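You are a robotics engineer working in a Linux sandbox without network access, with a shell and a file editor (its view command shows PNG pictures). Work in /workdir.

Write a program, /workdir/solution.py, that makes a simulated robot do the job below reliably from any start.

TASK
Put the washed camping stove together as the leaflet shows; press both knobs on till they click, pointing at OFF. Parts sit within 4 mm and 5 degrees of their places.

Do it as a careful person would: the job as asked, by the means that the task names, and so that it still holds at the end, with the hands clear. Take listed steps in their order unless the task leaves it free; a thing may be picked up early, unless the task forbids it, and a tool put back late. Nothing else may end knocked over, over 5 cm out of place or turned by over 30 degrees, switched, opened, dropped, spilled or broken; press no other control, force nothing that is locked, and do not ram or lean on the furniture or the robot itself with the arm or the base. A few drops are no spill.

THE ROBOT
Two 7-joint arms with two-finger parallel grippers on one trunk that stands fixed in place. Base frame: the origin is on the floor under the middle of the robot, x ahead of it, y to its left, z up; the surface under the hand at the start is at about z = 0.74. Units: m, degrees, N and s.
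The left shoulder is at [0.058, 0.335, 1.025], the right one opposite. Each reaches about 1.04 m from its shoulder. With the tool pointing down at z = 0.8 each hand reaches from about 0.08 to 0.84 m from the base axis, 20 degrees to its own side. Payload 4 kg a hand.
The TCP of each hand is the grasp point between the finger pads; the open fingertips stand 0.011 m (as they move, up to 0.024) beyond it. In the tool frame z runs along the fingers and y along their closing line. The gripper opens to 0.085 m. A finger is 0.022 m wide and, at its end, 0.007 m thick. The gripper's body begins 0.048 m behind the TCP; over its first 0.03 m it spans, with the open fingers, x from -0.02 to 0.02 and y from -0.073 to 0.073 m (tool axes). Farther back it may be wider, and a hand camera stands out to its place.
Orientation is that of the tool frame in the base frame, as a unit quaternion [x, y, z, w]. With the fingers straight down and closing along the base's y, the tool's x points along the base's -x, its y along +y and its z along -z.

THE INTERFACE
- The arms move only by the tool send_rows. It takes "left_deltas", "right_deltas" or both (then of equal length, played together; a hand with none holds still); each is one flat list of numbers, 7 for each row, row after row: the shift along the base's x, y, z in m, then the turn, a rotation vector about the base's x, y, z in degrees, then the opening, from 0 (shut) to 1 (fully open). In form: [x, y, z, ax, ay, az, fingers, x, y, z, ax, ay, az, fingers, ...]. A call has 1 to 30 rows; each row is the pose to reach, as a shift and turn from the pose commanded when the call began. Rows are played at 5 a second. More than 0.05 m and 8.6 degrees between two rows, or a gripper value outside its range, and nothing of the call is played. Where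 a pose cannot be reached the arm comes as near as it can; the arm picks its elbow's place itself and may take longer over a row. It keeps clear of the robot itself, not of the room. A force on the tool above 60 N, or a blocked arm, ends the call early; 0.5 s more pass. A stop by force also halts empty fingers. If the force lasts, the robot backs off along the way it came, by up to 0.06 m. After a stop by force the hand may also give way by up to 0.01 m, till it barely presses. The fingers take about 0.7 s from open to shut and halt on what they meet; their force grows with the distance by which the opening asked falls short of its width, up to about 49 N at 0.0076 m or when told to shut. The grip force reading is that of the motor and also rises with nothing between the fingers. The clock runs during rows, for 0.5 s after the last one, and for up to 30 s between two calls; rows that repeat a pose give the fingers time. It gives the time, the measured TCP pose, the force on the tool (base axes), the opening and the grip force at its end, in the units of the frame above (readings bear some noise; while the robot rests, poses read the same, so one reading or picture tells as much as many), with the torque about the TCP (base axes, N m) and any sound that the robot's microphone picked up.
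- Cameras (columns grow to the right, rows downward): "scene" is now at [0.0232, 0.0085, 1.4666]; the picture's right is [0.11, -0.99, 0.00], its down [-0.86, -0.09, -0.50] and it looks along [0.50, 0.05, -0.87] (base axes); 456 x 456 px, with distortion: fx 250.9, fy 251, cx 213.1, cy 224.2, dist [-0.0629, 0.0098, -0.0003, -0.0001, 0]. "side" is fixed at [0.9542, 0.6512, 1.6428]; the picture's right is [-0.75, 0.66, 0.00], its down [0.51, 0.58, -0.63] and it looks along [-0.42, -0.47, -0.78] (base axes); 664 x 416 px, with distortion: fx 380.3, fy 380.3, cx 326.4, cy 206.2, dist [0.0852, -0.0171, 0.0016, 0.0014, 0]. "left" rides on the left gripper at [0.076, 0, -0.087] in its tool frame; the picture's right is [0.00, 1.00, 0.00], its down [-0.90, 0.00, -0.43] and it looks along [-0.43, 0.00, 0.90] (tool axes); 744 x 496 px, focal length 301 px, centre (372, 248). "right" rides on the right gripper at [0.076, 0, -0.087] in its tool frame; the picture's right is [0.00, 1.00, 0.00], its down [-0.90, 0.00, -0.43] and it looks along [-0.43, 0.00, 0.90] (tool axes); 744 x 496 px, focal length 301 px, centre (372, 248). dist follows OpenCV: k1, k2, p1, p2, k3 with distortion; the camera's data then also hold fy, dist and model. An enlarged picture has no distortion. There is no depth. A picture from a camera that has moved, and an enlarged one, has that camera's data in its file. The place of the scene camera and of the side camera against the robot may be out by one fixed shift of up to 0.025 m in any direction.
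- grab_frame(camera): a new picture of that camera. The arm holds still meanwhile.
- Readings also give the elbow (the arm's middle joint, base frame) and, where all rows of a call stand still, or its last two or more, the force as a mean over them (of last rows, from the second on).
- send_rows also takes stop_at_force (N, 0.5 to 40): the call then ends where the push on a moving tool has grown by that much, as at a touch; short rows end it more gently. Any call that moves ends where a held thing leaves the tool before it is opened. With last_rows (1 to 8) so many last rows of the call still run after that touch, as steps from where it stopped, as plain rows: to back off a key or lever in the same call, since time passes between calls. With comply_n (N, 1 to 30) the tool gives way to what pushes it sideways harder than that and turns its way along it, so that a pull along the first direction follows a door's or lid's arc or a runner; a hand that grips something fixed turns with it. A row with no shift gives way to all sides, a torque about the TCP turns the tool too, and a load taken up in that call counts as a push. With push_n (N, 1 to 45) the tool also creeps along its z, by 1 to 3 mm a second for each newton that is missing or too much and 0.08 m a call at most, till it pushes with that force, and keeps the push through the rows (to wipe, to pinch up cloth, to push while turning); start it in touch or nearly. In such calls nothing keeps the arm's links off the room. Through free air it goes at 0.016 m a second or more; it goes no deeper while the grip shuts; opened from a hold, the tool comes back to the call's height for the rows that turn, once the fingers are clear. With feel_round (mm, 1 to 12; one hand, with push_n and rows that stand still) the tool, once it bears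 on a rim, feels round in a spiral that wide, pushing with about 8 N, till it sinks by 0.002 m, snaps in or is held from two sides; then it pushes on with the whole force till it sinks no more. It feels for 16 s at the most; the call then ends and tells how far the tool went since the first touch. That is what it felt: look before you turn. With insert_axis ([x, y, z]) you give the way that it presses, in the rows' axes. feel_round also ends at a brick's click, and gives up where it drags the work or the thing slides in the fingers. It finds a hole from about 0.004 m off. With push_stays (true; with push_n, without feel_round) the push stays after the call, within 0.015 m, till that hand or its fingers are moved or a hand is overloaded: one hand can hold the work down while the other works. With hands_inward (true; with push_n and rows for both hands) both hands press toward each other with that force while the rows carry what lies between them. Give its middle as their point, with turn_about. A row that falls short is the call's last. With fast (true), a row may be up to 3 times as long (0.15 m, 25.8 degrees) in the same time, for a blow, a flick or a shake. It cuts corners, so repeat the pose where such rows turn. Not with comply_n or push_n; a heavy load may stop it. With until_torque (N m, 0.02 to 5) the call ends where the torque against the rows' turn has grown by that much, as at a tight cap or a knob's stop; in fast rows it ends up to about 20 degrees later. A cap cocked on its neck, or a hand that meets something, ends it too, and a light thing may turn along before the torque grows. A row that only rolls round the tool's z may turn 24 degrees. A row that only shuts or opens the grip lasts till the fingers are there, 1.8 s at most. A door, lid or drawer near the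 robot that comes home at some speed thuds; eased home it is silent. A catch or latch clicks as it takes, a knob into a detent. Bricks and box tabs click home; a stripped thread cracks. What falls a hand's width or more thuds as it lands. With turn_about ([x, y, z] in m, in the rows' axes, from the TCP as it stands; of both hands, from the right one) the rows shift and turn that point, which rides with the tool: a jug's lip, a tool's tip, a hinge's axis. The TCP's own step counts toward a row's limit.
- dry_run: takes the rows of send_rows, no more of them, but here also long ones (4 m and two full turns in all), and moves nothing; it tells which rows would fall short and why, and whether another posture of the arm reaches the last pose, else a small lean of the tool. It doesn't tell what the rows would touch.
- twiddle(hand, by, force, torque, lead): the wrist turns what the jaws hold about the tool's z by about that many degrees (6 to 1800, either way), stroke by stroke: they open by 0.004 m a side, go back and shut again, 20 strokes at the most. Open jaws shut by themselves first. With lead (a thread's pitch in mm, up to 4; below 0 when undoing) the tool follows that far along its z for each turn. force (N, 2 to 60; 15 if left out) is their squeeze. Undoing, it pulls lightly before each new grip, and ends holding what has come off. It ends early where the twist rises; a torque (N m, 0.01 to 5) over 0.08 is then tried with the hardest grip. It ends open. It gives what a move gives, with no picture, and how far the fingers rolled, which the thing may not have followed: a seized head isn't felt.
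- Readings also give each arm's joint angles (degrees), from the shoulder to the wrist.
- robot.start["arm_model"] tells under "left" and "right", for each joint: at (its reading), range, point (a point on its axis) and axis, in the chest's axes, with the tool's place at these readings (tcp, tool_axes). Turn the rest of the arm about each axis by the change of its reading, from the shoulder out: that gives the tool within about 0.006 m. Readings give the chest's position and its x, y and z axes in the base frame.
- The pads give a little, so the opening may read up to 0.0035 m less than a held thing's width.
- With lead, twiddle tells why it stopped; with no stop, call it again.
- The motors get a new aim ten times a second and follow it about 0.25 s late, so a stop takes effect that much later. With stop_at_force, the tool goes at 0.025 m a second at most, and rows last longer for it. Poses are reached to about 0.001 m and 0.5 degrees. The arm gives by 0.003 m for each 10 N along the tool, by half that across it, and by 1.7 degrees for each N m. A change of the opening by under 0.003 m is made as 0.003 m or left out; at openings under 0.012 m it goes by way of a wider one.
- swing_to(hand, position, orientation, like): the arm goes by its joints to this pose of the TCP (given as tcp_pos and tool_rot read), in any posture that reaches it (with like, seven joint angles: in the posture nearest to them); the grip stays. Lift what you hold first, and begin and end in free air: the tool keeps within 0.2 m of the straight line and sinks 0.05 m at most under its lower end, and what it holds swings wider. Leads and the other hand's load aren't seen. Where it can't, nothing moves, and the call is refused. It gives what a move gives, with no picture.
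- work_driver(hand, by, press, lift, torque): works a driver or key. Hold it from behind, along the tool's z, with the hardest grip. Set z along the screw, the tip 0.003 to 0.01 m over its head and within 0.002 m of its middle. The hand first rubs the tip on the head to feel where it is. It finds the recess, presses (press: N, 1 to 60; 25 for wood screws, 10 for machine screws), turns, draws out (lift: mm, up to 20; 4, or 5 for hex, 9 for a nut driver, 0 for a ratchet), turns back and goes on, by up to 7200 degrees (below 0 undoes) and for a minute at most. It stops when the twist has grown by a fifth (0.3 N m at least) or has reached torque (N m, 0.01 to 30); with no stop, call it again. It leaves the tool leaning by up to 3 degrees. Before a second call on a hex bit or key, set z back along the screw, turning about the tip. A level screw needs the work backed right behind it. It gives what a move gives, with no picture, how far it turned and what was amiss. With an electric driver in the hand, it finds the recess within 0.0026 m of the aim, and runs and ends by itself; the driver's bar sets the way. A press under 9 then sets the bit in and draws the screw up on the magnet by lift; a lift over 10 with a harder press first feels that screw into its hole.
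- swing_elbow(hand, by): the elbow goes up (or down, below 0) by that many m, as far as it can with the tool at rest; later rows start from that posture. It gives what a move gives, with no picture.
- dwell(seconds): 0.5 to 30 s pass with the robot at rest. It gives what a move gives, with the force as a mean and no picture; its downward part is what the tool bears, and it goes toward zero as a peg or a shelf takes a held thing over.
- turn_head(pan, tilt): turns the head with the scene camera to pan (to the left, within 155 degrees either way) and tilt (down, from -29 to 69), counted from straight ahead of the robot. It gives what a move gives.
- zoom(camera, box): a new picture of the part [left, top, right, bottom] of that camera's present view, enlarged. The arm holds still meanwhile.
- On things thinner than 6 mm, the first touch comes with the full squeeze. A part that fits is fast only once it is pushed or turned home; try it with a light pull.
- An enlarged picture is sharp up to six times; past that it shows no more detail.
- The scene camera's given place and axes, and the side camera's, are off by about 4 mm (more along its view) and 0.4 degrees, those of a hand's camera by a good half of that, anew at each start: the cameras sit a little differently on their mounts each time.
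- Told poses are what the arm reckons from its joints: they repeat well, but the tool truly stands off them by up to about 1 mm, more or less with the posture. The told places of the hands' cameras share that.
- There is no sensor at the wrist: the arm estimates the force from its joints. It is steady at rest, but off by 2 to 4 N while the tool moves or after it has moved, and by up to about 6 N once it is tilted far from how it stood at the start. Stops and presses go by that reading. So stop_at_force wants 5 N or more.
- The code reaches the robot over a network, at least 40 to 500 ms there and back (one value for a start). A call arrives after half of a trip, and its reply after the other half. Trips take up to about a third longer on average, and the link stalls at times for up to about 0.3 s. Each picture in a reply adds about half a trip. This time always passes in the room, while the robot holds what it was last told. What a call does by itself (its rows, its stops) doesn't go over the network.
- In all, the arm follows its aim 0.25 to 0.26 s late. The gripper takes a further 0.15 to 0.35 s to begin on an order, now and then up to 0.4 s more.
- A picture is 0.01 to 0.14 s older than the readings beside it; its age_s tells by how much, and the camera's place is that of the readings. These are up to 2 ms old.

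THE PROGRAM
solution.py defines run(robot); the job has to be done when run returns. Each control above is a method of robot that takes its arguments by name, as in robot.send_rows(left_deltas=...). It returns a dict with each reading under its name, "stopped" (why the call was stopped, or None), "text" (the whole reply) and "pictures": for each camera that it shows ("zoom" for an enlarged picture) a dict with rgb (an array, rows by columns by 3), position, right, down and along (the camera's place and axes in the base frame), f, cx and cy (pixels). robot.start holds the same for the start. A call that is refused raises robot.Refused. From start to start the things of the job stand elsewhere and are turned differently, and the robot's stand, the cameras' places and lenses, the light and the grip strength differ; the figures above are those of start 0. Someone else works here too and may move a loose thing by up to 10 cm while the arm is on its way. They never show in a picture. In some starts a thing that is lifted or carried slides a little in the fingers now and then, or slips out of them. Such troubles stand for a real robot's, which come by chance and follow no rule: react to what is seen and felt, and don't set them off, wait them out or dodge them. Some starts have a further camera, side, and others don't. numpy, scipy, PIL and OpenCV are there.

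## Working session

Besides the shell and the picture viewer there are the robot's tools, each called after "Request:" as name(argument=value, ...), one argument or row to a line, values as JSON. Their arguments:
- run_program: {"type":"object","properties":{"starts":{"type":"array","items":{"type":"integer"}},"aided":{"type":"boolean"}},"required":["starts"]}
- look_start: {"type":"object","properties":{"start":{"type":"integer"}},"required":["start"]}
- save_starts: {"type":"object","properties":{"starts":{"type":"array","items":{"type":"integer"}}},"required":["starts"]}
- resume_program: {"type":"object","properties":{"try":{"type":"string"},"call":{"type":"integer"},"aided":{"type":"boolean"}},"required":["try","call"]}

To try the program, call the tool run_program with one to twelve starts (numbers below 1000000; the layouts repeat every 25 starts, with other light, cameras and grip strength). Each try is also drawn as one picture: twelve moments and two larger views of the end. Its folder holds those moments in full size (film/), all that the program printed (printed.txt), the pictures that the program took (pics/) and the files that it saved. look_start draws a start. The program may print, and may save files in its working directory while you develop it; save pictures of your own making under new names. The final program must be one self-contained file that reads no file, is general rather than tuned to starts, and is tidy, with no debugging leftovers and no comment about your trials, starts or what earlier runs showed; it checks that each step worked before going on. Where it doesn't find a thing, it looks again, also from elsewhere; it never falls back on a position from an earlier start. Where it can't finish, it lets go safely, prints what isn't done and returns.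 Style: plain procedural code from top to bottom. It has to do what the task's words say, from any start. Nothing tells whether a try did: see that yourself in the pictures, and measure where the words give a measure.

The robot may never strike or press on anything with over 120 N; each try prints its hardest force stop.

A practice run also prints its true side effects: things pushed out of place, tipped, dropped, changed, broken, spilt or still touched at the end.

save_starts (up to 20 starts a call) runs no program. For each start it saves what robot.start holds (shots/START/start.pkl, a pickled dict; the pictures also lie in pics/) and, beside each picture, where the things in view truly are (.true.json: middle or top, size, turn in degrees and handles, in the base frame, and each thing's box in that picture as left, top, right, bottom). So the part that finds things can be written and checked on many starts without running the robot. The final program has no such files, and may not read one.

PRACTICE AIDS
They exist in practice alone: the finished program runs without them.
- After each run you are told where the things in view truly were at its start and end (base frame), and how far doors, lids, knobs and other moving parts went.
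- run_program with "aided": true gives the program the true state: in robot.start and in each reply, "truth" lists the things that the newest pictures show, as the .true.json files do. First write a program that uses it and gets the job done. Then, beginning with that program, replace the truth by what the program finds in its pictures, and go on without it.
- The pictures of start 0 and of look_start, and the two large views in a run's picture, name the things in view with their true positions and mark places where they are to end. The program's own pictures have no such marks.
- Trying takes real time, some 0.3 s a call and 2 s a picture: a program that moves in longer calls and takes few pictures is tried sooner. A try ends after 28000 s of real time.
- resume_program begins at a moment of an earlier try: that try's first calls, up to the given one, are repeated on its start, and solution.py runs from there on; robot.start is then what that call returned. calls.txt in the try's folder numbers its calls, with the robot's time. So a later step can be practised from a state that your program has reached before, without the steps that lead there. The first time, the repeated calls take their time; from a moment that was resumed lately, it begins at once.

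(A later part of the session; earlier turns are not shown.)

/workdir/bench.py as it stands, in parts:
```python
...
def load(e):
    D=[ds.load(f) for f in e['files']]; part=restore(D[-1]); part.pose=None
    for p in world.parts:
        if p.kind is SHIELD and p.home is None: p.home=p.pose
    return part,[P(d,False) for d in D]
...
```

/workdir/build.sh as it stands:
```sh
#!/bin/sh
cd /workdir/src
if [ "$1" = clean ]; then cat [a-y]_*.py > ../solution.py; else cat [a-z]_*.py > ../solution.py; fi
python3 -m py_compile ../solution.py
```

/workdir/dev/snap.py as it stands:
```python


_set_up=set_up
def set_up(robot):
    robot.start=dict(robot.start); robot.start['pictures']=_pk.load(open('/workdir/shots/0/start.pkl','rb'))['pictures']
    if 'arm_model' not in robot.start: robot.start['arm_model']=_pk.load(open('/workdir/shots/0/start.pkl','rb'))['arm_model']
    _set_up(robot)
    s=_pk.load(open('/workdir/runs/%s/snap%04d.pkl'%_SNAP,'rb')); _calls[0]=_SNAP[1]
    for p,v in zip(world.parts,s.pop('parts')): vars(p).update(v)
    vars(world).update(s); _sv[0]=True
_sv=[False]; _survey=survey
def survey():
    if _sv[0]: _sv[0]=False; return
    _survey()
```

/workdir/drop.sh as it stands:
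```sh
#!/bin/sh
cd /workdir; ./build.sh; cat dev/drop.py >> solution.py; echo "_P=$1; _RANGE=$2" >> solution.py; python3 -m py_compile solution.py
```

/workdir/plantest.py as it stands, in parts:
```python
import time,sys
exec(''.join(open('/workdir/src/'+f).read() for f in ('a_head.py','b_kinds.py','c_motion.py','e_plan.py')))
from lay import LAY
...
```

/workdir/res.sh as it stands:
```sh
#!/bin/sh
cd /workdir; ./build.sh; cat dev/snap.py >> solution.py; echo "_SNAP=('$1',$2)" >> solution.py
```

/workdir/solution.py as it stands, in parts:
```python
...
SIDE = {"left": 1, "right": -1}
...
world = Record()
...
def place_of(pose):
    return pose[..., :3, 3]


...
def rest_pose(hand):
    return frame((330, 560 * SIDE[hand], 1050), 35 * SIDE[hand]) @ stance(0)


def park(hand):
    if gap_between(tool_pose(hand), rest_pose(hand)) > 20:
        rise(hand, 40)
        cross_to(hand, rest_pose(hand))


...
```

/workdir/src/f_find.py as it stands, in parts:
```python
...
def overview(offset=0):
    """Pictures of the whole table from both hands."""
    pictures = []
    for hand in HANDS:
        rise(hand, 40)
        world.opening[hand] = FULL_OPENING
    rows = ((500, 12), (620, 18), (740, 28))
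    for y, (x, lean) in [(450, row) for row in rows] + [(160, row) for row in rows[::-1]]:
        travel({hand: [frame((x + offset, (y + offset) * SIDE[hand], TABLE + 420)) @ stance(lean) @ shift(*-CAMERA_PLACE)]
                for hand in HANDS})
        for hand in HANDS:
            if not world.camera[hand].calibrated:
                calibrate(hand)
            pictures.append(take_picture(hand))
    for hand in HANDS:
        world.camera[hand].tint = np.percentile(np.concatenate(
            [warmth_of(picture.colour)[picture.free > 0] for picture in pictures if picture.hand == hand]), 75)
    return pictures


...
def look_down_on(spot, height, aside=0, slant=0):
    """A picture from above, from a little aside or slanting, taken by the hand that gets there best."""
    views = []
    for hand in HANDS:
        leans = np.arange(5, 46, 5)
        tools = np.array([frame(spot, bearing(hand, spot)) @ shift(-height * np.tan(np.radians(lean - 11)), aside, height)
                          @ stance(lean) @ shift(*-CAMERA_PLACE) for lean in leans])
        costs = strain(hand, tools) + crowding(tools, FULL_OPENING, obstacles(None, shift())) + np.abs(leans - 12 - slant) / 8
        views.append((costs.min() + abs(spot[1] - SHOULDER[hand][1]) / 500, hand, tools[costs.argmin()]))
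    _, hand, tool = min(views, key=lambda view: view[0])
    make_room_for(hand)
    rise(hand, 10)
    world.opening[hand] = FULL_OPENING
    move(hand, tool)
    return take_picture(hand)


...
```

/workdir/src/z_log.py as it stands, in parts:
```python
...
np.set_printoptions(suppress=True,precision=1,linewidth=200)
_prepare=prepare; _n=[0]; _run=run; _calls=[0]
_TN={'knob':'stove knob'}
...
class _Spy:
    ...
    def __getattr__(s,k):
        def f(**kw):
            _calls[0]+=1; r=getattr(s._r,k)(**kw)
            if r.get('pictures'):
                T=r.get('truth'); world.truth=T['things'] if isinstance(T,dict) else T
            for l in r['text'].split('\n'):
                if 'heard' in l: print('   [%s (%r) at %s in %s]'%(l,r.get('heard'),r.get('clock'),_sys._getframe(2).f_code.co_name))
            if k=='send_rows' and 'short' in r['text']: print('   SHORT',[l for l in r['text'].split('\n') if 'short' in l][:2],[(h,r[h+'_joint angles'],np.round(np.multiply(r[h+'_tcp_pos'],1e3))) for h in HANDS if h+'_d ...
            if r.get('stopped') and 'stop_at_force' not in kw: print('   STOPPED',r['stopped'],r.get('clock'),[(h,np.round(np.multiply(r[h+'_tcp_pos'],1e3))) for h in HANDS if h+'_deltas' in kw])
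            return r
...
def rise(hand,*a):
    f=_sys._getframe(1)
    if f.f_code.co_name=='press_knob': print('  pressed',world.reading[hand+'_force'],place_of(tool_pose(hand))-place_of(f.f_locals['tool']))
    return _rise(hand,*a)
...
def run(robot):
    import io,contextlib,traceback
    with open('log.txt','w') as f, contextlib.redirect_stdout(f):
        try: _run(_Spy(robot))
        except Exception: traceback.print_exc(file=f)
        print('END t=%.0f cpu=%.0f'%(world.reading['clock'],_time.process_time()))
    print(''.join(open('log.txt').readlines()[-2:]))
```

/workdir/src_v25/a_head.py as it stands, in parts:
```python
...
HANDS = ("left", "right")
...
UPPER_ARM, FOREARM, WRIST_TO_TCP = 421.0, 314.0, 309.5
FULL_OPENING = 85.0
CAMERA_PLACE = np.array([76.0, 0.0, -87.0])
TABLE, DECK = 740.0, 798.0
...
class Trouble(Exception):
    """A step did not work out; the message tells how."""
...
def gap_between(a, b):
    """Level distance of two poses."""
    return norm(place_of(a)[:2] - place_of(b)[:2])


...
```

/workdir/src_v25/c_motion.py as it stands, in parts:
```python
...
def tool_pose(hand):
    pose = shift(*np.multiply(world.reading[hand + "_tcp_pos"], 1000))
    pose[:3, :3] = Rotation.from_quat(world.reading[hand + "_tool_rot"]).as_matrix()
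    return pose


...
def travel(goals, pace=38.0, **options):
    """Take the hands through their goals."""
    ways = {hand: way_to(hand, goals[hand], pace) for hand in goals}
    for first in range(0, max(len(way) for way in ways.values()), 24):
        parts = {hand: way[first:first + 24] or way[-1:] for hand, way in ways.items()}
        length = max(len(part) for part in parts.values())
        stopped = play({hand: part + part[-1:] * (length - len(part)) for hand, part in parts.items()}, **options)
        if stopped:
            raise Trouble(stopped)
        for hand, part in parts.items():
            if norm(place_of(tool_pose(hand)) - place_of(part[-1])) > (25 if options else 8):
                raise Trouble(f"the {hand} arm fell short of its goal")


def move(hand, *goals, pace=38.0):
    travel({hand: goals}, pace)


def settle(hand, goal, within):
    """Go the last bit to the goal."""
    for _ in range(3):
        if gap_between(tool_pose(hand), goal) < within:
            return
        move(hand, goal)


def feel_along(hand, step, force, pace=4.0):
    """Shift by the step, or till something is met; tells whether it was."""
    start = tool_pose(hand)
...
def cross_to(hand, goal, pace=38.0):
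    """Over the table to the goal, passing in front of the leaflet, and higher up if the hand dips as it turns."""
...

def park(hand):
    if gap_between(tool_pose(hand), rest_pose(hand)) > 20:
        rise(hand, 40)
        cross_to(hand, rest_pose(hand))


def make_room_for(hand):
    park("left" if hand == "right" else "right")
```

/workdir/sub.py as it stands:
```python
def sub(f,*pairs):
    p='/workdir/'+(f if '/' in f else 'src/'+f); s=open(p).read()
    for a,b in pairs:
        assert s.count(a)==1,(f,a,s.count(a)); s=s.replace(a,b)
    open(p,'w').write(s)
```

```bash
cd /workdir && sed -n 55,112p runs/026_start4/log.txt | cut -c1-200; ./res.sh 026_start4 215
```

```text
found #045 lfr [440. 131.]; sfr [ 463. -126.]; lbc [529. 527.]; sbc [ 431. -377.]; ps [695. 296.]; ps [ 765. -303.]; k [475.  13.]; k [468. -56.]; ws [668. 429.]; ws [ 722. -457.]
  confirm #047 q0.85 stray [-232.  133.  -44.] err [-0.1 -1.2 -1.8] tilt 176.4/180
-- call 153 large flame ring (left)
== large flame ring (left) t=300 ('right', 'lean 15', 'cost 28.3') TILT 176 goal 75
  confirm #048 q0.83 stray [-232.  133.  -43.] err [-0.1 -0.4 -0.9] tilt 179.8/180
  low #048 q0.82 (array([-0.2,  0.3,  0.9]), 'err [-0.1 -0.4 -0.9] tilt 179.8/180')
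  down in put_on_table False [ 0.3 -0.8 18.7] F [0.8, 0.9, 0.5]
-- call 166 large flame ring (left)
found #051 lfr [453. 322.]; sfr [ 463. -126.]; lbc [529. 527.]; sbc [ 431. -377.]; ps [695. 296.]; ps [ 765. -303.]; k [475.  13.]; k [468. -56.]; ws [668. 429.]; ws [ 722. -457.]
  confirm #053 q0.86 stands [-220.  322.  -58.] err [-0.6 -0.7  0.2] tilt 0.0/0
-- call 178 large flame ring (left)
== large flame ring (left) t=358 ('left', 'lean 0', 'cost 0.1') 
  confirm #054 q0.93 stands [-220.  322.  -58.] err [-0.4 -0.3  0.2] tilt 0.0/0
  low #054 q0.93 (array([0.2, 0.4, 0. ]), 'err [-0.4 -0.3  0.2] tilt 0.0/0')
  hand #055 q0.92 w 57.8 [ 0.1 -0.   0.  -0.2 -0.2 -0.4] err [ 0.1 -0.6  1. ] tilt 0.6/0
  seat #056 q0.95 [0.4 0.6 0. ]
  down in put_on_seat True [ 0.4 -0.   0.7] F [0.7, 1.0, -0.1]
  check large_flame_ring #057 q0.93 ok [0.3 0.3 0.8 0.1 0.5 0. ] err [-0.5  0.5  0.8] tilt 0.5/0
-- call 192 small flame ring (right)
== small flame ring (right) t=382 ('right', 'lean 0', 'cost 0.1') 
  low #058 q0.93 (array([1.2, 1.2, 0. ]), 'err [ 0.2 -0.2 -0. ] tilt 0.0/0')
DROP small flame ring (right) [-210. -125.   61.]
The small flame ring (right): the held thing left the tool
-- call 203 small flame ring (right)
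found #061 sfr [ 465. -127.]; lbc [529. 527.]; sbc [ 431. -377.]; ps [695. 296.]; ps [ 765. -303.]; k [475.  13.]; k [468. -56.]; ws [668. 429.]; ws [ 722. -457.]
  confirm #063 q0.87 stands [-208. -126.  -58.] err [-0.6  0.8  0.1] tilt 0.0/0
-- call 215 small flame ring (right)
== small flame ring (right) t=432 ('right', 'lean 0', 'cost 0.1') 
  confirm #064 q0.94 stands [-208. -126.  -58.] err [-0.4  0.7 -0. ] tilt 0.0/0
  low #064 q0.94 (array([ 0.2, -0.1, -0.1]), 'err [-0.4  0.7 -0. ] tilt 0.0/0')
  hand #065 q0.93 w 40.7 [-0.4 -0.3 -0.2  0.1 -0.4 -0.1] err [ 0.  -0.4 -0.2] tilt 0.5/0
  seat #066 q0.96 [-0.5  0.1  0. ]
The small flame ring (right): the right arm fell short of its goal
  down in put_on_table True [0.5 0.3 0.1] F [-0.3, 1.7, 2.0]
-- call 230 small flame ring (right)
found #069 sfr [ 467. -127.]; lbc [529. 527.]; sbc [ 431. -377.]; ps [695. 296.]; ps [ 765. -303.]; k [475.  13.]; k [468. -56.]; ws [668. 429.]; ws [ 722. -457.]
  confirm #071 q0.89 stands [-208. -126.  -58.] err [-0.3 -0.2  0.1] tilt 0.0/0
  check small_burner_body #073 q0.97 ok [-0.4  0.4 -0.6 -0.2  0.3  0. ] err [ 0.  0. -0.] tilt 0.2/0
-- call 244 small flame ring (right)
== small flame ring (right) t=488 ('right', 'lean 0', 'cost 0.1') 
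  confirm #074 q0.94 stands [-208. -126.  -58.] err [ 0.  -0.3 -0.1] tilt 0.0/0
  low #074 q0.94 (array([ 0.3, -0.1, -0.1]), 'err [ 0.  -0.3 -0.1] tilt 0.0/0')
  hand #075 q0.94 w 40.7 [ 0.   0.1  0.4  0.6 -0.3 -0.2] err [ 0.1 -0.3 -0.3] tilt 0.6/0
  seat #076 q0.95 [-0.4  0.2  0. ]
The small flame ring (right): the right arm fell short of its goal
  down in put_on_table True [-0.3 -0.4  0.1] F [-0.5, 1.9, 1.3]
-- call 260 small flame ring (right)
found #079 sfr [ 466. -127.]; lbc [529. 527.]; sbc [ 431. -377.]; ps [695. 296.]; ps [ 765. -303.]; k [475.  13.]; k [468. -56.]; ws [668. 429.]; ws [ 722. -457.]
  confirm #081 q0.89 stands [-208. -126.  -58.] err [-0.4  0.4  0.1] tilt 0.0/0
  check small_burner_body #083 q0.97 ok [ 0.1 -0.2  0.  -0.1 -0.  -0. ] err [ 0.1 -0.1  0. ] tilt 0.2/0
-- call 274 small flame ring (right)
== small flame ring (right) t=545 ('right', 'lean 0', 'cost 0.1') 
  confirm #084 q0.94 stands [-208. -126.  -58.] err [-0.2  0.7 -0.1] tilt 0.0/0
  low #084 q0.94 (array([ 0.2,  0.3, -0.2]), 'err [-0.2  0.7 -0.1] tilt 0.0/0')
  hand #085 q0.92 w 40.7 [-0.2 -0.1 -0.1  0.3 -0.5  0.2] err [-0.2 -0.4 -0.2] tilt 0.7/0
  seat #086 q0.96 [-0.4 -0.2  0. ]
The small flame ring (right): the right arm fell short of its goal
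  down in put_on_table True [-0.1 -0.   0. ] F [-1.1, 2.5, 1.3]
```

Request:
resume_program(
  try="026_start4",
  call=215,
  aided=true,
)

```text
start 4: the program ran to its end; ended at 1067 s after 309 calls; force stops 0; side effects: none; picture: runs/027_start4/film.png
truly, at the start (base frame, m): drip ring middle [0.509, 0.323, 0.747], turned 13.0 degrees; large burner body middle [0.449, 0.183, 0.75], turned -88.0 degrees; large flame ring middle [0.471, 0.085, 0.748], turned 0.0 degrees; large burner cap middle [0.53, 0.527, 0.747], turned 150.0 degrees; pan support middle [0.695, 0.297, 0.768], turned 176.0 degrees; wind shield middle [0.67, 0.428, 0.786], turned -91.0 degrees; drip ring middle [0.568, -0.296, 0.747], turned -114.0 degrees; small burner body middle [0.436, -0.198, 0.75], turned -95.0 degrees; small flame ring middle [0.464, -0.125, 0.748], turned -111.0 degrees; small burner cap middle [0.432, -0.377, 0.747], turned 1.0 degrees; pan support middle [0.764, -0.304, 0.768], turned -93.0 degrees; wind shield middle [0.721, -0.458, 0.786], turned -110.0 degrees; stove knob middle [0.475, 0.014, 0.75], turned -62.0 degrees; stove knob middle [0.469, -0.057, 0.75], turned 30.0 degrees; camping stove middle [0.657, 0.0, 0.781], turned -90.0 degrees; shield stand middle [0.67, 0.428, 0.755], turned -91.0 degrees
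truly, at the end (base frame, m): drip ring middle [0.674, 0.095, 0.805], turned -6.0 degrees; large burner body middle [0.674, 0.095, 0.813], turned -96.0 degrees; large flame ring middle [0.675, 0.095, 0.825], turned -145.0 degrees; large burner cap middle [0.53, 0.527, 0.747], turned 150.0 degrees; pan support middle [0.695, 0.297, 0.768], turned 176.0 degrees; wind shield middle [0.67, 0.428, 0.786], turned -91.0 degrees; drip ring middle [0.674, -0.094, 0.805], turned -115.0 degrees; small burner body middle [0.673, -0.095, 0.813], turned -95.0 degrees; small flame ring middle [0.469, -0.122, 0.748], turned -105.0 degrees; small burner cap middle [0.432, -0.377, 0.747], turned 1.0 degrees; pan support middle [0.764, -0.304, 0.768], turned -93.0 degrees; wind shield middle [0.721, -0.458, 0.786], turned -110.0 degrees; stove knob middle [0.475, 0.014, 0.75], turned -62.0 degrees; stove knob middle [0.469, -0.057, 0.75], turned 30.0 degrees
Not done: small flame ring (right), large burner cap (left), small burner cap (right), pan support (left), pan support (right), knob (left), knob (right), wind shield (left), wind shield (right)
END t=1067 cpu=54
```

```bash
cd /workdir && head -40 runs/027_start4/log.txt | cut -c1-420; python3 - <<'E'
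import pickle
s=pickle.load(open('/workdir/shots/4/start.pkl','rb'))
print(s['arm_model']['right'])
print(s['right_joint angles'])
E
```

```text
-- call 215 small flame ring (right)
== small flame ring (right) t=433 ('right', 'lean 0', 'cost 0.1') 
  confirm #000 q0.94 stands [-208. -126.  -58.] err [-0.6  0.6 -0.1] tilt 0.0/0
  low #000 q0.94 (array([ 0. , -0.2, -0.2]), 'err [-0.6  0.6 -0.1] tilt 0.0/0')
  hand #001 q0.93 w 40.7 [ 0.2  0.2 -0.3  0.4 -0.1 -0.3] err [-0.2 -0.2 -0.3] tilt 0.6/1
  seat #002 q0.97 [-0.2 -0.   0. ]
   SHORT ['right hand out of reach, approached as far as the arm can: row 2 (row 2: joint 1 at its end (1 is at the shoulder); short by 0.007 m and 0.0 degrees)'] [('right', [175.2, -73.4, 92.0, 56.6, 75.2, 97.5, -32.5], array([ 649., -105.,  889.]))]
The small flame ring (right): the right arm fell short of its goal
  down in put_on_table True [1.  0.  0.2] F [-0.1, 1.4, 1.9]
-- call 230 small flame ring (right)
found #005 sfr [ 466. -127.]; lbc [529. 527.]; sbc [ 431. -377.]; ps [695. 296.]; ps [ 765. -303.]; k [475.  13.]; k [468. -56.]; ws [668. 429.]; ws [ 722. -457.]
  tumbled small flame ring err [ 0.  -0.2 -1.8] tilt 3.1/0
  confirm #007 q0.87 stands [-207. -126.  -58.] err [-0.5 -0.3  0.1] tilt 0.0/0
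  check small_burner_body #009 q0.98 ok [-0.6  0.2 -0.6 -0.2  0.3 -0.1] err [-0.2 -0.1 -0.1] tilt 0.2/0
-- call 244 small flame ring (right)
== small flame ring (right) t=492 ('right', 'lean 0', 'cost 0.1') 
  confirm #010 q0.93 stands [-208. -126.  -58.] err [-0.8 -0.4 -0. ] tilt 0.0/0
  low #010 q0.93 (array([-0.4, -0.1, -0.1]), 'err [-0.8 -0.4 -0. ] tilt 0.0/0')
  hand #011 q0.93 w 40.7 [-0.6 -0.2 -0.   0.5 -0.2  0.4] err [ 0.5 -0.4 -0.5] tilt 0.4/0
  seat #012 q0.97 [-0.2 -0.1  0. ]
   SHORT ['right hand out of reach, approached as far as the arm can: row 2 (row 2: joint 1 at its end (1 is at the shoulder); short by 0.007 m and 0.0 degrees)'] [('right', [175.3, -74.2, 90.3, 56.3, 76.8, 98.5, -33.3], array([ 650., -104.,  888.]))]
The small flame ring (right): the right arm fell short of its goal
  down in put_on_table True [-0.5  0.1 -0.1] F [1.1, 0.5, 2.1]
-- call 259 small flame ring (right)
found #015 sfr [ 465. -126.]; lbc [529. 527.]; sbc [ 431. -377.]; ps [695. 296.]; ps [ 765. -303.]; k [475.  13.]; k [468. -56.]; ws [668. 429.]; ws [ 722. -457.]
  tumbled small flame ring err [ 0.3  0.6 -2.1] tilt 2.4/0
  confirm #017 q0.88 stands [-208. -125.  -58.] err [-0.6  0.   0.1] tilt 0.0/0
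  check small_burner_body #019 q0.98 ok [0.2 0.  0.  0.  0.  0. ] err [-0.  -0.1 -0. ] tilt 0.2/0
-- call 273 small flame ring (right)
== small flame ring (right) t=552 ('right', 'lean 0', 'cost 0.1') 
  confirm #020 q0.93 stands [-208. -125.  -58.] err [-0.4  0.1  0. ] tilt 0.0/0
  low #020 q0.93 (array([ 0.2,  0.1, -0.1]), 'err [-0.4  0.1  0. ] tilt 0.0/0')
  hand #021 q0.93 w 41.0 [ 0.2  0.1 -0.6  0.2 -0.6  0.2] err [-0.2 -0.1  0.1] tilt 0.8/0
  seat #022 q0.95 [-0.6 -0.1  0. ]
   SHORT ['right hand out of reach, approached as far as the arm can: row 2 (row 2: joint 1 at its end (1 is at the shoulder); short by 0.009 m and 0.0 degrees)'] [('right', [175.4, -72.0, 95.2, 55.9, 72.0, 96.2, -31.7], array([ 648., -105.,  889.]))]
The small flame ring (right): the right arm fell short of its goal
  down in put_on_table True [-0.1  0.8 -0.2] F [0.5, 0.8, 0.0]
-- call 289 small flame ring (right)
found #025 sfr [ 466. -126.]; lbc [529. 527.]; sbc [ 431. -377.]; ps [695. 296.]; ps [ 765. -303.]; k [475.  13.]; k [468. -56.]; ws [668. 429.]; ws [ 722. -457.]
  tumbled small flame ring err [ 0.7  0.6 -0.4] tilt 0.9/0
{'at': [-1.06, 18.45, -37.24, 84.39, 11.18, 80.86, 143.45], 'range': [[-175.0, 175.0], [-126.0, 126.0], [-175.0, 175.0], [2.0, 145.0], [-175.0, 175.0], [-117.0, 117.0], [-175.0, 175.0]], 'point': [[0.06, -0.33, -0.1284], [0.0599, -0.3354, 0.0], [0.1264, -0.343, 0.1996], [0.1894, -0.3391, 0.4004], [0.3512, -0.2114, 0.3686], [0.4351, -0.149, 0.3519], [0.4351, -0.1488, 0.1844]], 'axis': [[0.0, 0.0, 1.0], [0.0185, 0.9998, 0.0], [-0.3164, 0.0059, -0.9486], [-0.5592, 0.8066, 0.1915], [-0.7935, -0.5877, 0.1581], [-0.5952, 0.8036, 0.0], [-0.0006, -0.0005, 1.0]], 'slides': [False, False, False, False, False, False, False], 'tcp': [0.4352, -0.1488, 0.0424], 'tool_axes': [[-1.0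, 0.0005, -0.0006], [0.0005, 1.0, 0.0005], [0.0006, 0.0005, -1.0]]}
[-1.1, 18.5, -37.2, 84.4, 11.2, 80.9, 143.4]
```

```bash
cd /workdir && ./res.sh 026_start4 215 && cat >> solution.py <<'E'

def work_through():
    for hand in ('right','left'):
        print(hand, world.reading[hand+'_joint angles'], world.reading[hand+'_elbow'])
        park(hand)
        print('parked', world.reading[hand+'_joint angles'], world.reading[hand+'_elbow'], world.reading['clock'])
        goal=rest_pose(hand)
        try:
            world.reading=world.robot.swing_to(hand=hand,position=[float(v) for v in place_of(goal)/1000],orientation=[float(v) for v in Rotation.from_matrix(goal[:3,:3]).as_quat()],like=[35*SIDE[hand],20,0,90,0,70,0])
            print(world.reading['text'])
        except world.robot.Refused as r: print('refused',r)
E
```

```text
(no output)
```

Request:
resume_program(
  try="026_start4",
  call=215,
  aided=true,
)

```text
start 4: the program ran to its end; ended at 447 s after 4 calls; force stops 0; side effects: none; picture: runs/028_start4/film.png
truly, at the start (base frame, m): drip ring middle [0.509, 0.323, 0.747], turned 13.0 degrees; large burner body middle [0.449, 0.183, 0.75], turned -88.0 degrees; large flame ring middle [0.471, 0.085, 0.748], turned 0.0 degrees; large burner cap middle [0.53, 0.527, 0.747], turned 150.0 degrees; pan support middle [0.695, 0.297, 0.768], turned 176.0 degrees; wind shield middle [0.67, 0.428, 0.786], turned -91.0 degrees; drip ring middle [0.568, -0.296, 0.747], turned -114.0 degrees; small burner body middle [0.436, -0.198, 0.75], turned -95.0 degrees; small flame ring middle [0.464, -0.125, 0.748], turned -111.0 degrees; small burner cap middle [0.432, -0.377, 0.747], turned 1.0 degrees; pan support middle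 [0.764, -0.304, 0.768], turned -93.0 degrees; wind shield middle [0.721, -0.458, 0.786], turned -110.0 degrees; stove knob middle [0.475, 0.014, 0.75], turned -62.0 degrees; stove knob middle [0.469, -0.057, 0.75], turned 30.0 degrees; camping stove middle [0.657, 0.0, 0.781], turned -90.0 degrees; shield stand middle [0.67, 0.428, 0.755], turned -91.0 degrees
truly, at the end (base frame, m): drip ring middle [0.674, 0.095, 0.805], turned -6.0 degrees; large burner body middle [0.674, 0.095, 0.813], turned -96.0 degrees; large flame ring middle [0.675, 0.095, 0.825], turned -145.0 degrees; large burner cap middle [0.53, 0.527, 0.747], turned 150.0 degrees; pan support middle [0.695, 0.297, 0.768], turned 176.0 degrees; wind shield middle [0.67, 0.428, 0.786], turned -91.0 degrees; drip ring middle [0.674, -0.094, 0.805], turned -115.0 degrees; small burner body middle [0.673, -0.095, 0.813], turned -95.0 degrees; small flame ring middle [0.466, -0.127, 0.748], turned -102.0 degrees; small burner cap middle [0.432, -0.377, 0.747], turned 1.0 degrees; pan support middle [0.764, -0.304, 0.768], turned -93.0 degrees; wind shield middle [0.721, -0.458, 0.786], turned -110.0 degrees; stove knob middle [0.475, 0.014, 0.75], turned -62.0 degrees; stove knob middle [0.469, -0.057, 0.75], turned 30.0 degrees
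Not done: small flame ring (right), large burner cap (left), small burner cap (right), pan support (left), pan support (right), knob (left), knob (right), wind shield (left), wind shield (right)
END t=447 cpu=0
```

```bash
cd /workdir && cat runs/028_start4/log.txt | cut -c1-320
```

```text
right [142.5, -32.0, 109.6, 117.9, 42.5, 47.3, -29.3] [0.2408, -0.4511, 1.3849]
parked [74.5, -22.1, 94.6, 100.0, 22.6, 79.0, -18.7] [0.0311, -0.48, 1.417] 438.4
clock: 444.8
left_tcp_pos: [0.3295, 0.5594, 1.051]
left_tool_rot: [0.953, 0.302, 0.003, 0.0]
left_force: [2.8, 0.0, -0.6]
left_torque: [-0.06, 0.44, 0.05]
left_grip_width: 0.0847
left_finger_force: 0.2
left_joint angles: [-22.1, 6.5, 21.1, 99.0, -2.5, 74.7, 8.6]
left_elbow: [0.104, 0.3541, 1.4429]
right_tcp_pos: [0.3302, -0.56, 1.0503]
right_tool_rot: [0.954, -0.301, -0.003, -0.001]
right_force: [-0.4, 2.1, 1.6]
right_torque: [-0.32, -0.11, 0.03]
right_grip_width: 0.0851
right_finger_force: 0.1
right_joint angles: [-41.6, 7.3, -1.1, 98.0, 0.2, 75.0, 5.4]
right_elbow: [0.096, -0.3688, 1.4422]
chest position: [-0.0001, 0.0001, 1.0246]
chest axes: [[1.0, 0.0, 0.0], [0.0, 1.0, 0.0], [0.0, 0.0, 1.0]]
head pan, tilt: [4.4, 45.1]
left [-22.1, 6.5, 21.1, 99.0, -2.5, 74.7, 8.6] [0.104, 0.3541, 1.4429]
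parked [-22.1, 6.5, 21.1, 99.0, -2.5, 74.7, 8.6] [0.104, 0.3541, 1.4429] 444.8
clock: 446.7
left_tcp_pos: [0.3299, 0.5601, 1.0499]
left_tool_rot: [0.953, 0.302, 0.002, 0.0]
left_force: [2.3, 1.1, -1.0]
left_torque: [-0.39, 0.35, 0.03]
left_grip_width: 0.0847
left_finger_force: 0.1
left_joint angles: [-5.3, 7.4, 40.7, 99.5, -5.1, 74.8, 12.1]
left_elbow: [0.117, 0.3421, 1.4419]
right_tcp_pos: [0.3301, -0.5598, 1.0504]
right_tool_rot: [0.954, -0.3, -0.002, 0.0]
right_force: [0.2, 2.6, 1.0]
right_torque: [-0.41, -0.03, 0.0]
right_grip_width: 0.0851
right_finger_force: 0.2
right_joint angles: [-41.5, 7.2, -1.1, 98.0, 0.2, 75.0, 5.4]
right_elbow: [0.096, -0.3688, 1.4422]
chest position: [-0.0001, 0.0001, 1.0246]
chest axes: [[1.0, 0.0, 0.0], [0.0, 1.0, 0.0], [0.0, 0.0, 1.0]]
head pan, tilt: [4.4, 45.1]
Not done: small flame ring (right), large burner cap (left), small burner cap (right), pan support (left), pan support (right), knob (left), knob (right), wind shield (left), wind shield (right)
END t=447 cpu=0
```

```bash
cd /workdir && cat sub.py && cat > /tmp/e1.py <<'E'
import sys; sys.path.insert(0,'/workdir')
from sub import sub
sub('c_motion.py',
("> (25 if options else 8):","> 25:"),
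('''            return
        move(hand, goal)
''','''            return
        move(hand, goal)
    if gap_between(tool_pose(hand), goal) > 3:
        raise Trouble(f"the {hand} arm fell short of its goal")
'''),
('''def park(hand):
    if gap_between(tool_pose(hand), rest_pose(hand)) > 20:
        rise(hand, 40)
        cross_to(hand, rest_pose(hand))


def make_room_for(hand):
    park("left" if hand == "right" else "right")
''','''def park(hand):
    if gap_between(tool_pose(hand), rest_pose(hand)) > 30:
        rise(hand, 40)
        cross_to(hand, rest_pose(hand))


def unwind(hand):
    """Bring the arm back to its usual posture if its shoulder has wound itself up."""
    joints, goal = world.reading[hand + "_joint angles"], rest_pose(hand)
    if abs(joints[0]) > 120 or abs(joints[2]) > 100 or joints[1] < -5:
        park(hand)
        try:
            world.reading = world.robot.swing_to(hand=hand, position=(place_of(goal) / 1000).tolist(), like=REST_JOINTS,
                                                 orientation=Rotation.from_matrix(goal[:3, :3]).as_quat().tolist())
        except world.robot.Refused as refusal:
            print(f"The {hand} arm keeps its posture: {refusal}")


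def get_ready(hand):
    """Clear the table's air of the other hand, and lift this one to cruising height."""
    park("left" if hand == "right" else "right")
    unwind(hand)
    rise(hand, 10)
'''))
sub('a_head.py',("FULL_OPENING = 85.0\n","REST_JOINTS = [-40, 10, 0, 95, 0, 75, 0]\nFULL_OPENING = 85.0\n"))
sub('f_find.py',("    make_room_for(hand)\n    rise(hand, 10)\n","    get_ready(hand)\n"),
("        rise(hand, 40)\n        world.opening[hand] = FULL_OPENING\n","        unwind(hand)\n        rise(hand, 40)\n        world.opening[hand] = FULL_OPENING\n"))
sub('g_job.py',("        make_room_for(hand)\n        rise(hand, 10)\n","        get_ready(hand)\n"),("    make_room_for(hand)\n    rise(hand, 10)\n","    get_ready(hand)\n"))
sub('z_log.py',("            if k=='send_rows' and 'short'","""            if k=='swing_to': print('   SWING',kw['hand'],world.reading[kw['hand']+'_joint angles'],'->',r[kw['hand']+'_joint angles'])
            for h in HANDS:
                if h+'_joint angles' in r: _J.append(r[h+'_joint angles'])
            if k=='send_rows' and 'short'"""),("_prepare=prepare;","_J=[]; _prepare=prepare;"),
("        print('END t","        print('JOINTS',np.min(_J,axis=0),np.max(_J,axis=0))\n        print('END t"),("readlines()[-2:]","readlines()[-3:]"))
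E
python3 /tmp/e1.py && grep -n make_room src/*.py; ./res.sh 026_start4 215; cat rep2.py | head -40; python3 rep2.py 14 '026_start7' | cut -c1-220 | tail -70
```

```text
def sub(f,*pairs):
    p='/workdir/'+(f if '/' in f else 'src/'+f); s=open(p).read()
    for a,b in pairs:
        assert s.count(a)==1,(f,a,s.count(a)); s=s.replace(a,b)
    open(p,'w').write(s)
import sys,glob,re
N=int(sys.argv[1])
for run in [r for p in sys.argv[2:] for r in sorted(glob.glob('/workdir/runs/'+p))]:
    L=open(run+'/log.txt').read().split('\n'); print('#####',run.split('/')[-1],[l[:40] for l in L if l.startswith(('END','Not done','Trace'))])
    eps=[];cur=None
    for l in L:
        if l.startswith('DROP') or (cur is None and l.startswith('The ') and not l.startswith('The stove is')):
            cur=[]; eps.append(cur)
        if cur is not None:
            cur.append(l)
            if l.startswith('  check') and ' ok ' in l and any(x.startswith('  down in put_on_seat') for x in cur[-6:]): cur=None
    for e in eps:
        out=[]
        for l in e:
            w=l.split()
            if not w or w[0] in('--','seat','[heard:','pressed','END') or 'held thing' in l or (w[0]=='check' and ' ok ' in l) : continue
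            if w[0]=='found': l='found '+w[1]+(' MISSING' if 'MISSING' in l else '')
            if w[0] in('low','hand','check'): l=' '.join(w[:3 if w[0]!='check' else 12])+' '+(re.findall(r"err .*",l) or [''])[0]
            if w[0]=='==': l='== '+l.split(' t=')[-1]
            if w[0]=='The': l='! '+l.split('): ')[-1]
            out.append(re.sub(r' +',' ',re.sub(r"array|np.float64|[()']|yaw \S+ ",'',l.strip())).replace('[ ','[')[:110])
        easy=sum(o.startswith(('==','!','confirm')) for o in out)<=4 and not any('stray' in o for o in out)
        print('  ',out[0],'-> easy' if easy else '')
        if not easy:
            for o in out[1:N]: print('       ',o)
##### 026_start7 ['Not done: wind shield (left), wind shiel', 'END t=960 cpu=75']
   DROP drip ring left [-50. 258. 55.] 
        found #017
        confirm #019 q0.83 stands [-78. 314. -58.] err [1.4 -2.8 -5.1] tilt 0.0/5
        == 65 left, lean 0, cost 0.5
        low #021 q0.70 err [0.7 -6. -5.2] tilt 0.0/5
        down in take True [-0.2 0.3 8.5] F [-0.2, -1.6, 1.3]
        ! the fingers missed it
        found #024
        confirm #026 q0.82 stands [-78. 313. -58.] err [1.5 -2.4 -5.2] tilt 0.0/5
        == 90 left, lean 0, cost 0.5
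        low #027 q0.70 err [-1.9 -7.1 -5.2] tilt 0.0/5
        down in take True [0.6 0.2 8.2] F [-1.7, -0.1, -0.7]
        ! the fingers missed it
        found #030
   DROP small flame ring right [-188. -177. 43.] -> easy
   DROP pan support left [23. 299. 66.] -> easy
   DROP pan support right [12. -172. 80.] 
        found #086 MISSING
        tumbled pan support err [-0. 0.8 0.6] tilt 43.3/43
        confirm #088 q0.86 stray [77. -175. -13.] err [-0.3 0.3 -0.5] tilt 43.2/43
        == 436 right, lean 55, cost 34.7 TILT 43 goal 0
        confirm #089 q0.87 stray [77. -175. -12.] err [0.5 0.6 -0. ] tilt 43.1/43
        low #089 q0.87 err [0.5 0.6 -0. ] tilt 43.1/43
        down in put_on_table True [0.9 0.1 0.1] F [1.7, 3.2, 0.6]
        found #092
        confirm #094 q0.91 stands [-122. -339. -58.] err [-0.7 0.1 -0.2] tilt 0.0/0
        == 474 right, lean 0, cost 0.2
        low #097 q0.90 err [-0.5 0.4 0. ] tilt 0.0/0
        hand #098 q0.84 err [-0.6 0.8 -0.1] tilt 0.5/1
        down in put_on_seat True [-0.3 -0.1 0.4] F [-0.1, -0.5, -1.6]
   DROP knob left [-215. 18. 79.] -> easy
   ! it is not where it was 
        found #115 MISSING
        tumbled knob err [-0.1 -0.8 0.1] tilt 175.8/180
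        confirm #117 q0.84 stray [-271. 20. -35.] err [1.2 0.3 1.5] tilt 178.5/180
        == 641 right, lean 35, cost 29.7 TILT 179 goal 75
        confirm #118 q0.92 stray [-272. 21. -37.] err [0.1 1. -0.1] tilt 179.8/180
        low #118 q0.70 err [0.1 1. -0.1] tilt 179.8/180
   DROP knob right [-253. -24. 108.] -> easy
   DROP wind shield left [-36. 332. 80.] 
        found #132
        confirm #134 q0.41 stands [-18. 425. -54.] err [42.4 106.5 45.5] tilt 0.0/90
        tumbled wind shield err [67.4 -123.3 41.5] tilt 176.2/90
        confirm #136 q0.68 stray [6. 201. 28.] err [66.6 -119.8 42.7] tilt 176.9/90
        tumbled wind shield err [65.6 -122.6 47.4] tilt 9.6/90
        confirm #138 q0.84 stray [-4. 185. -50.] err [62.4 -125.4 48.6] tilt 13.6/90
        == 779 None TILT 14 goal None
        ! no hand can take it where it lies
        found #141
        confirm #143 q0.90 stands [-17. 426. -54.] err [43. 108.1 45.4] tilt 0.0/90
        == 790 left, lean 5, cost 0.7
        low #144 q0.87 err [41.9 107.4 45.3] tilt 0.0/90
        ! the fingers missed it
```

Request:
resume_program(
  try="026_start4",
  call=215,
  aided=true,
)

```text
start 4: the program ran to its end; ended at 836 s after 216 calls; force stops 0; side effects: none; picture: runs/029_start4/film.png
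truly, at the start (base frame, m): drip ring middle [0.509, 0.323, 0.747], turned 13.0 degrees; large burner body middle [0.449, 0.183, 0.75], turned -88.0 degrees; large flame ring middle [0.471, 0.085, 0.748], turned 0.0 degrees; large burner cap middle [0.53, 0.527, 0.747], turned 150.0 degrees; pan support middle [0.695, 0.297, 0.768], turned 176.0 degrees; wind shield middle [0.67, 0.428, 0.786], turned -91.0 degrees; drip ring middle [0.568, -0.296, 0.747], turned -114.0 degrees; small burner body middle [0.436, -0.198, 0.75], turned -95.0 degrees; small flame ring middle [0.464, -0.125, 0.748], turned -111.0 degrees; small burner cap middle [0.432, -0.377, 0.747], turned 1.0 degrees; pan support middle [0.764, -0.304, 0.768], turned -93.0 degrees; wind shield middle [0.721, -0.458, 0.786], turned -110.0 degrees; stove knob middle [0.475, 0.014, 0.75], turned -62.0 degrees; stove knob middle [0.469, -0.057, 0.75], turned 30.0 degrees; camping stove middle [0.657, 0.0, 0.781], turned -90.0 degrees; shield stand middle [0.67, 0.428, 0.755], turned -91.0 degrees
truly, at the end (base frame, m): drip ring middle [0.674, 0.095, 0.805], turned -6.0 degrees; large burner body middle [0.674, 0.095, 0.813], turned -96.0 degrees; large flame ring middle [0.675, 0.095, 0.825], turned -145.0 degrees; large burner cap middle [0.676, 0.095, 0.835], turned 110.0 degrees; pan support middle [0.676, 0.095, 0.826], turned 90.0 degrees; wind shield middle [0.664, 0.187, 0.841], turned -90.0 degrees; drip ring middle [0.674, -0.094, 0.805], turned -115.0 degrees; small burner body middle [0.674, -0.095, 0.813], turned -95.0 degrees; small flame ring middle [0.674, -0.094, 0.825], turned -113.0 degrees; small burner cap middle [0.674, -0.094, 0.835], turned 31.0 degrees; pan support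 middle [0.674, -0.094, 0.826], turned -90.0 degrees; wind shield middle [0.664, -0.186, 0.84], turned -90.0 degrees; stove knob middle [0.57, 0.032, 0.811], turned -90.0 degrees; stove knob middle [0.57, -0.032, 0.811], turned -89.0 degrees
The stove is put together.
JOINTS [-44.1 -31.9 -29.1  39.9 -11.4  24.1 -63.3] [142.3  60.5 109.3 120.1  42.2  88.1  41.4]
END t=836 cpu=6
```

```bash
cd /workdir && rm -rf src_v29 && cp -r src src_v29 && ./drop.sh "(.25,.25,.25,.3,.25,.35,.35)" "(30,260)" && df -h /workdir | tail -1
```

```text
/dev/vda        252G  8.9G   73G  11% /
```

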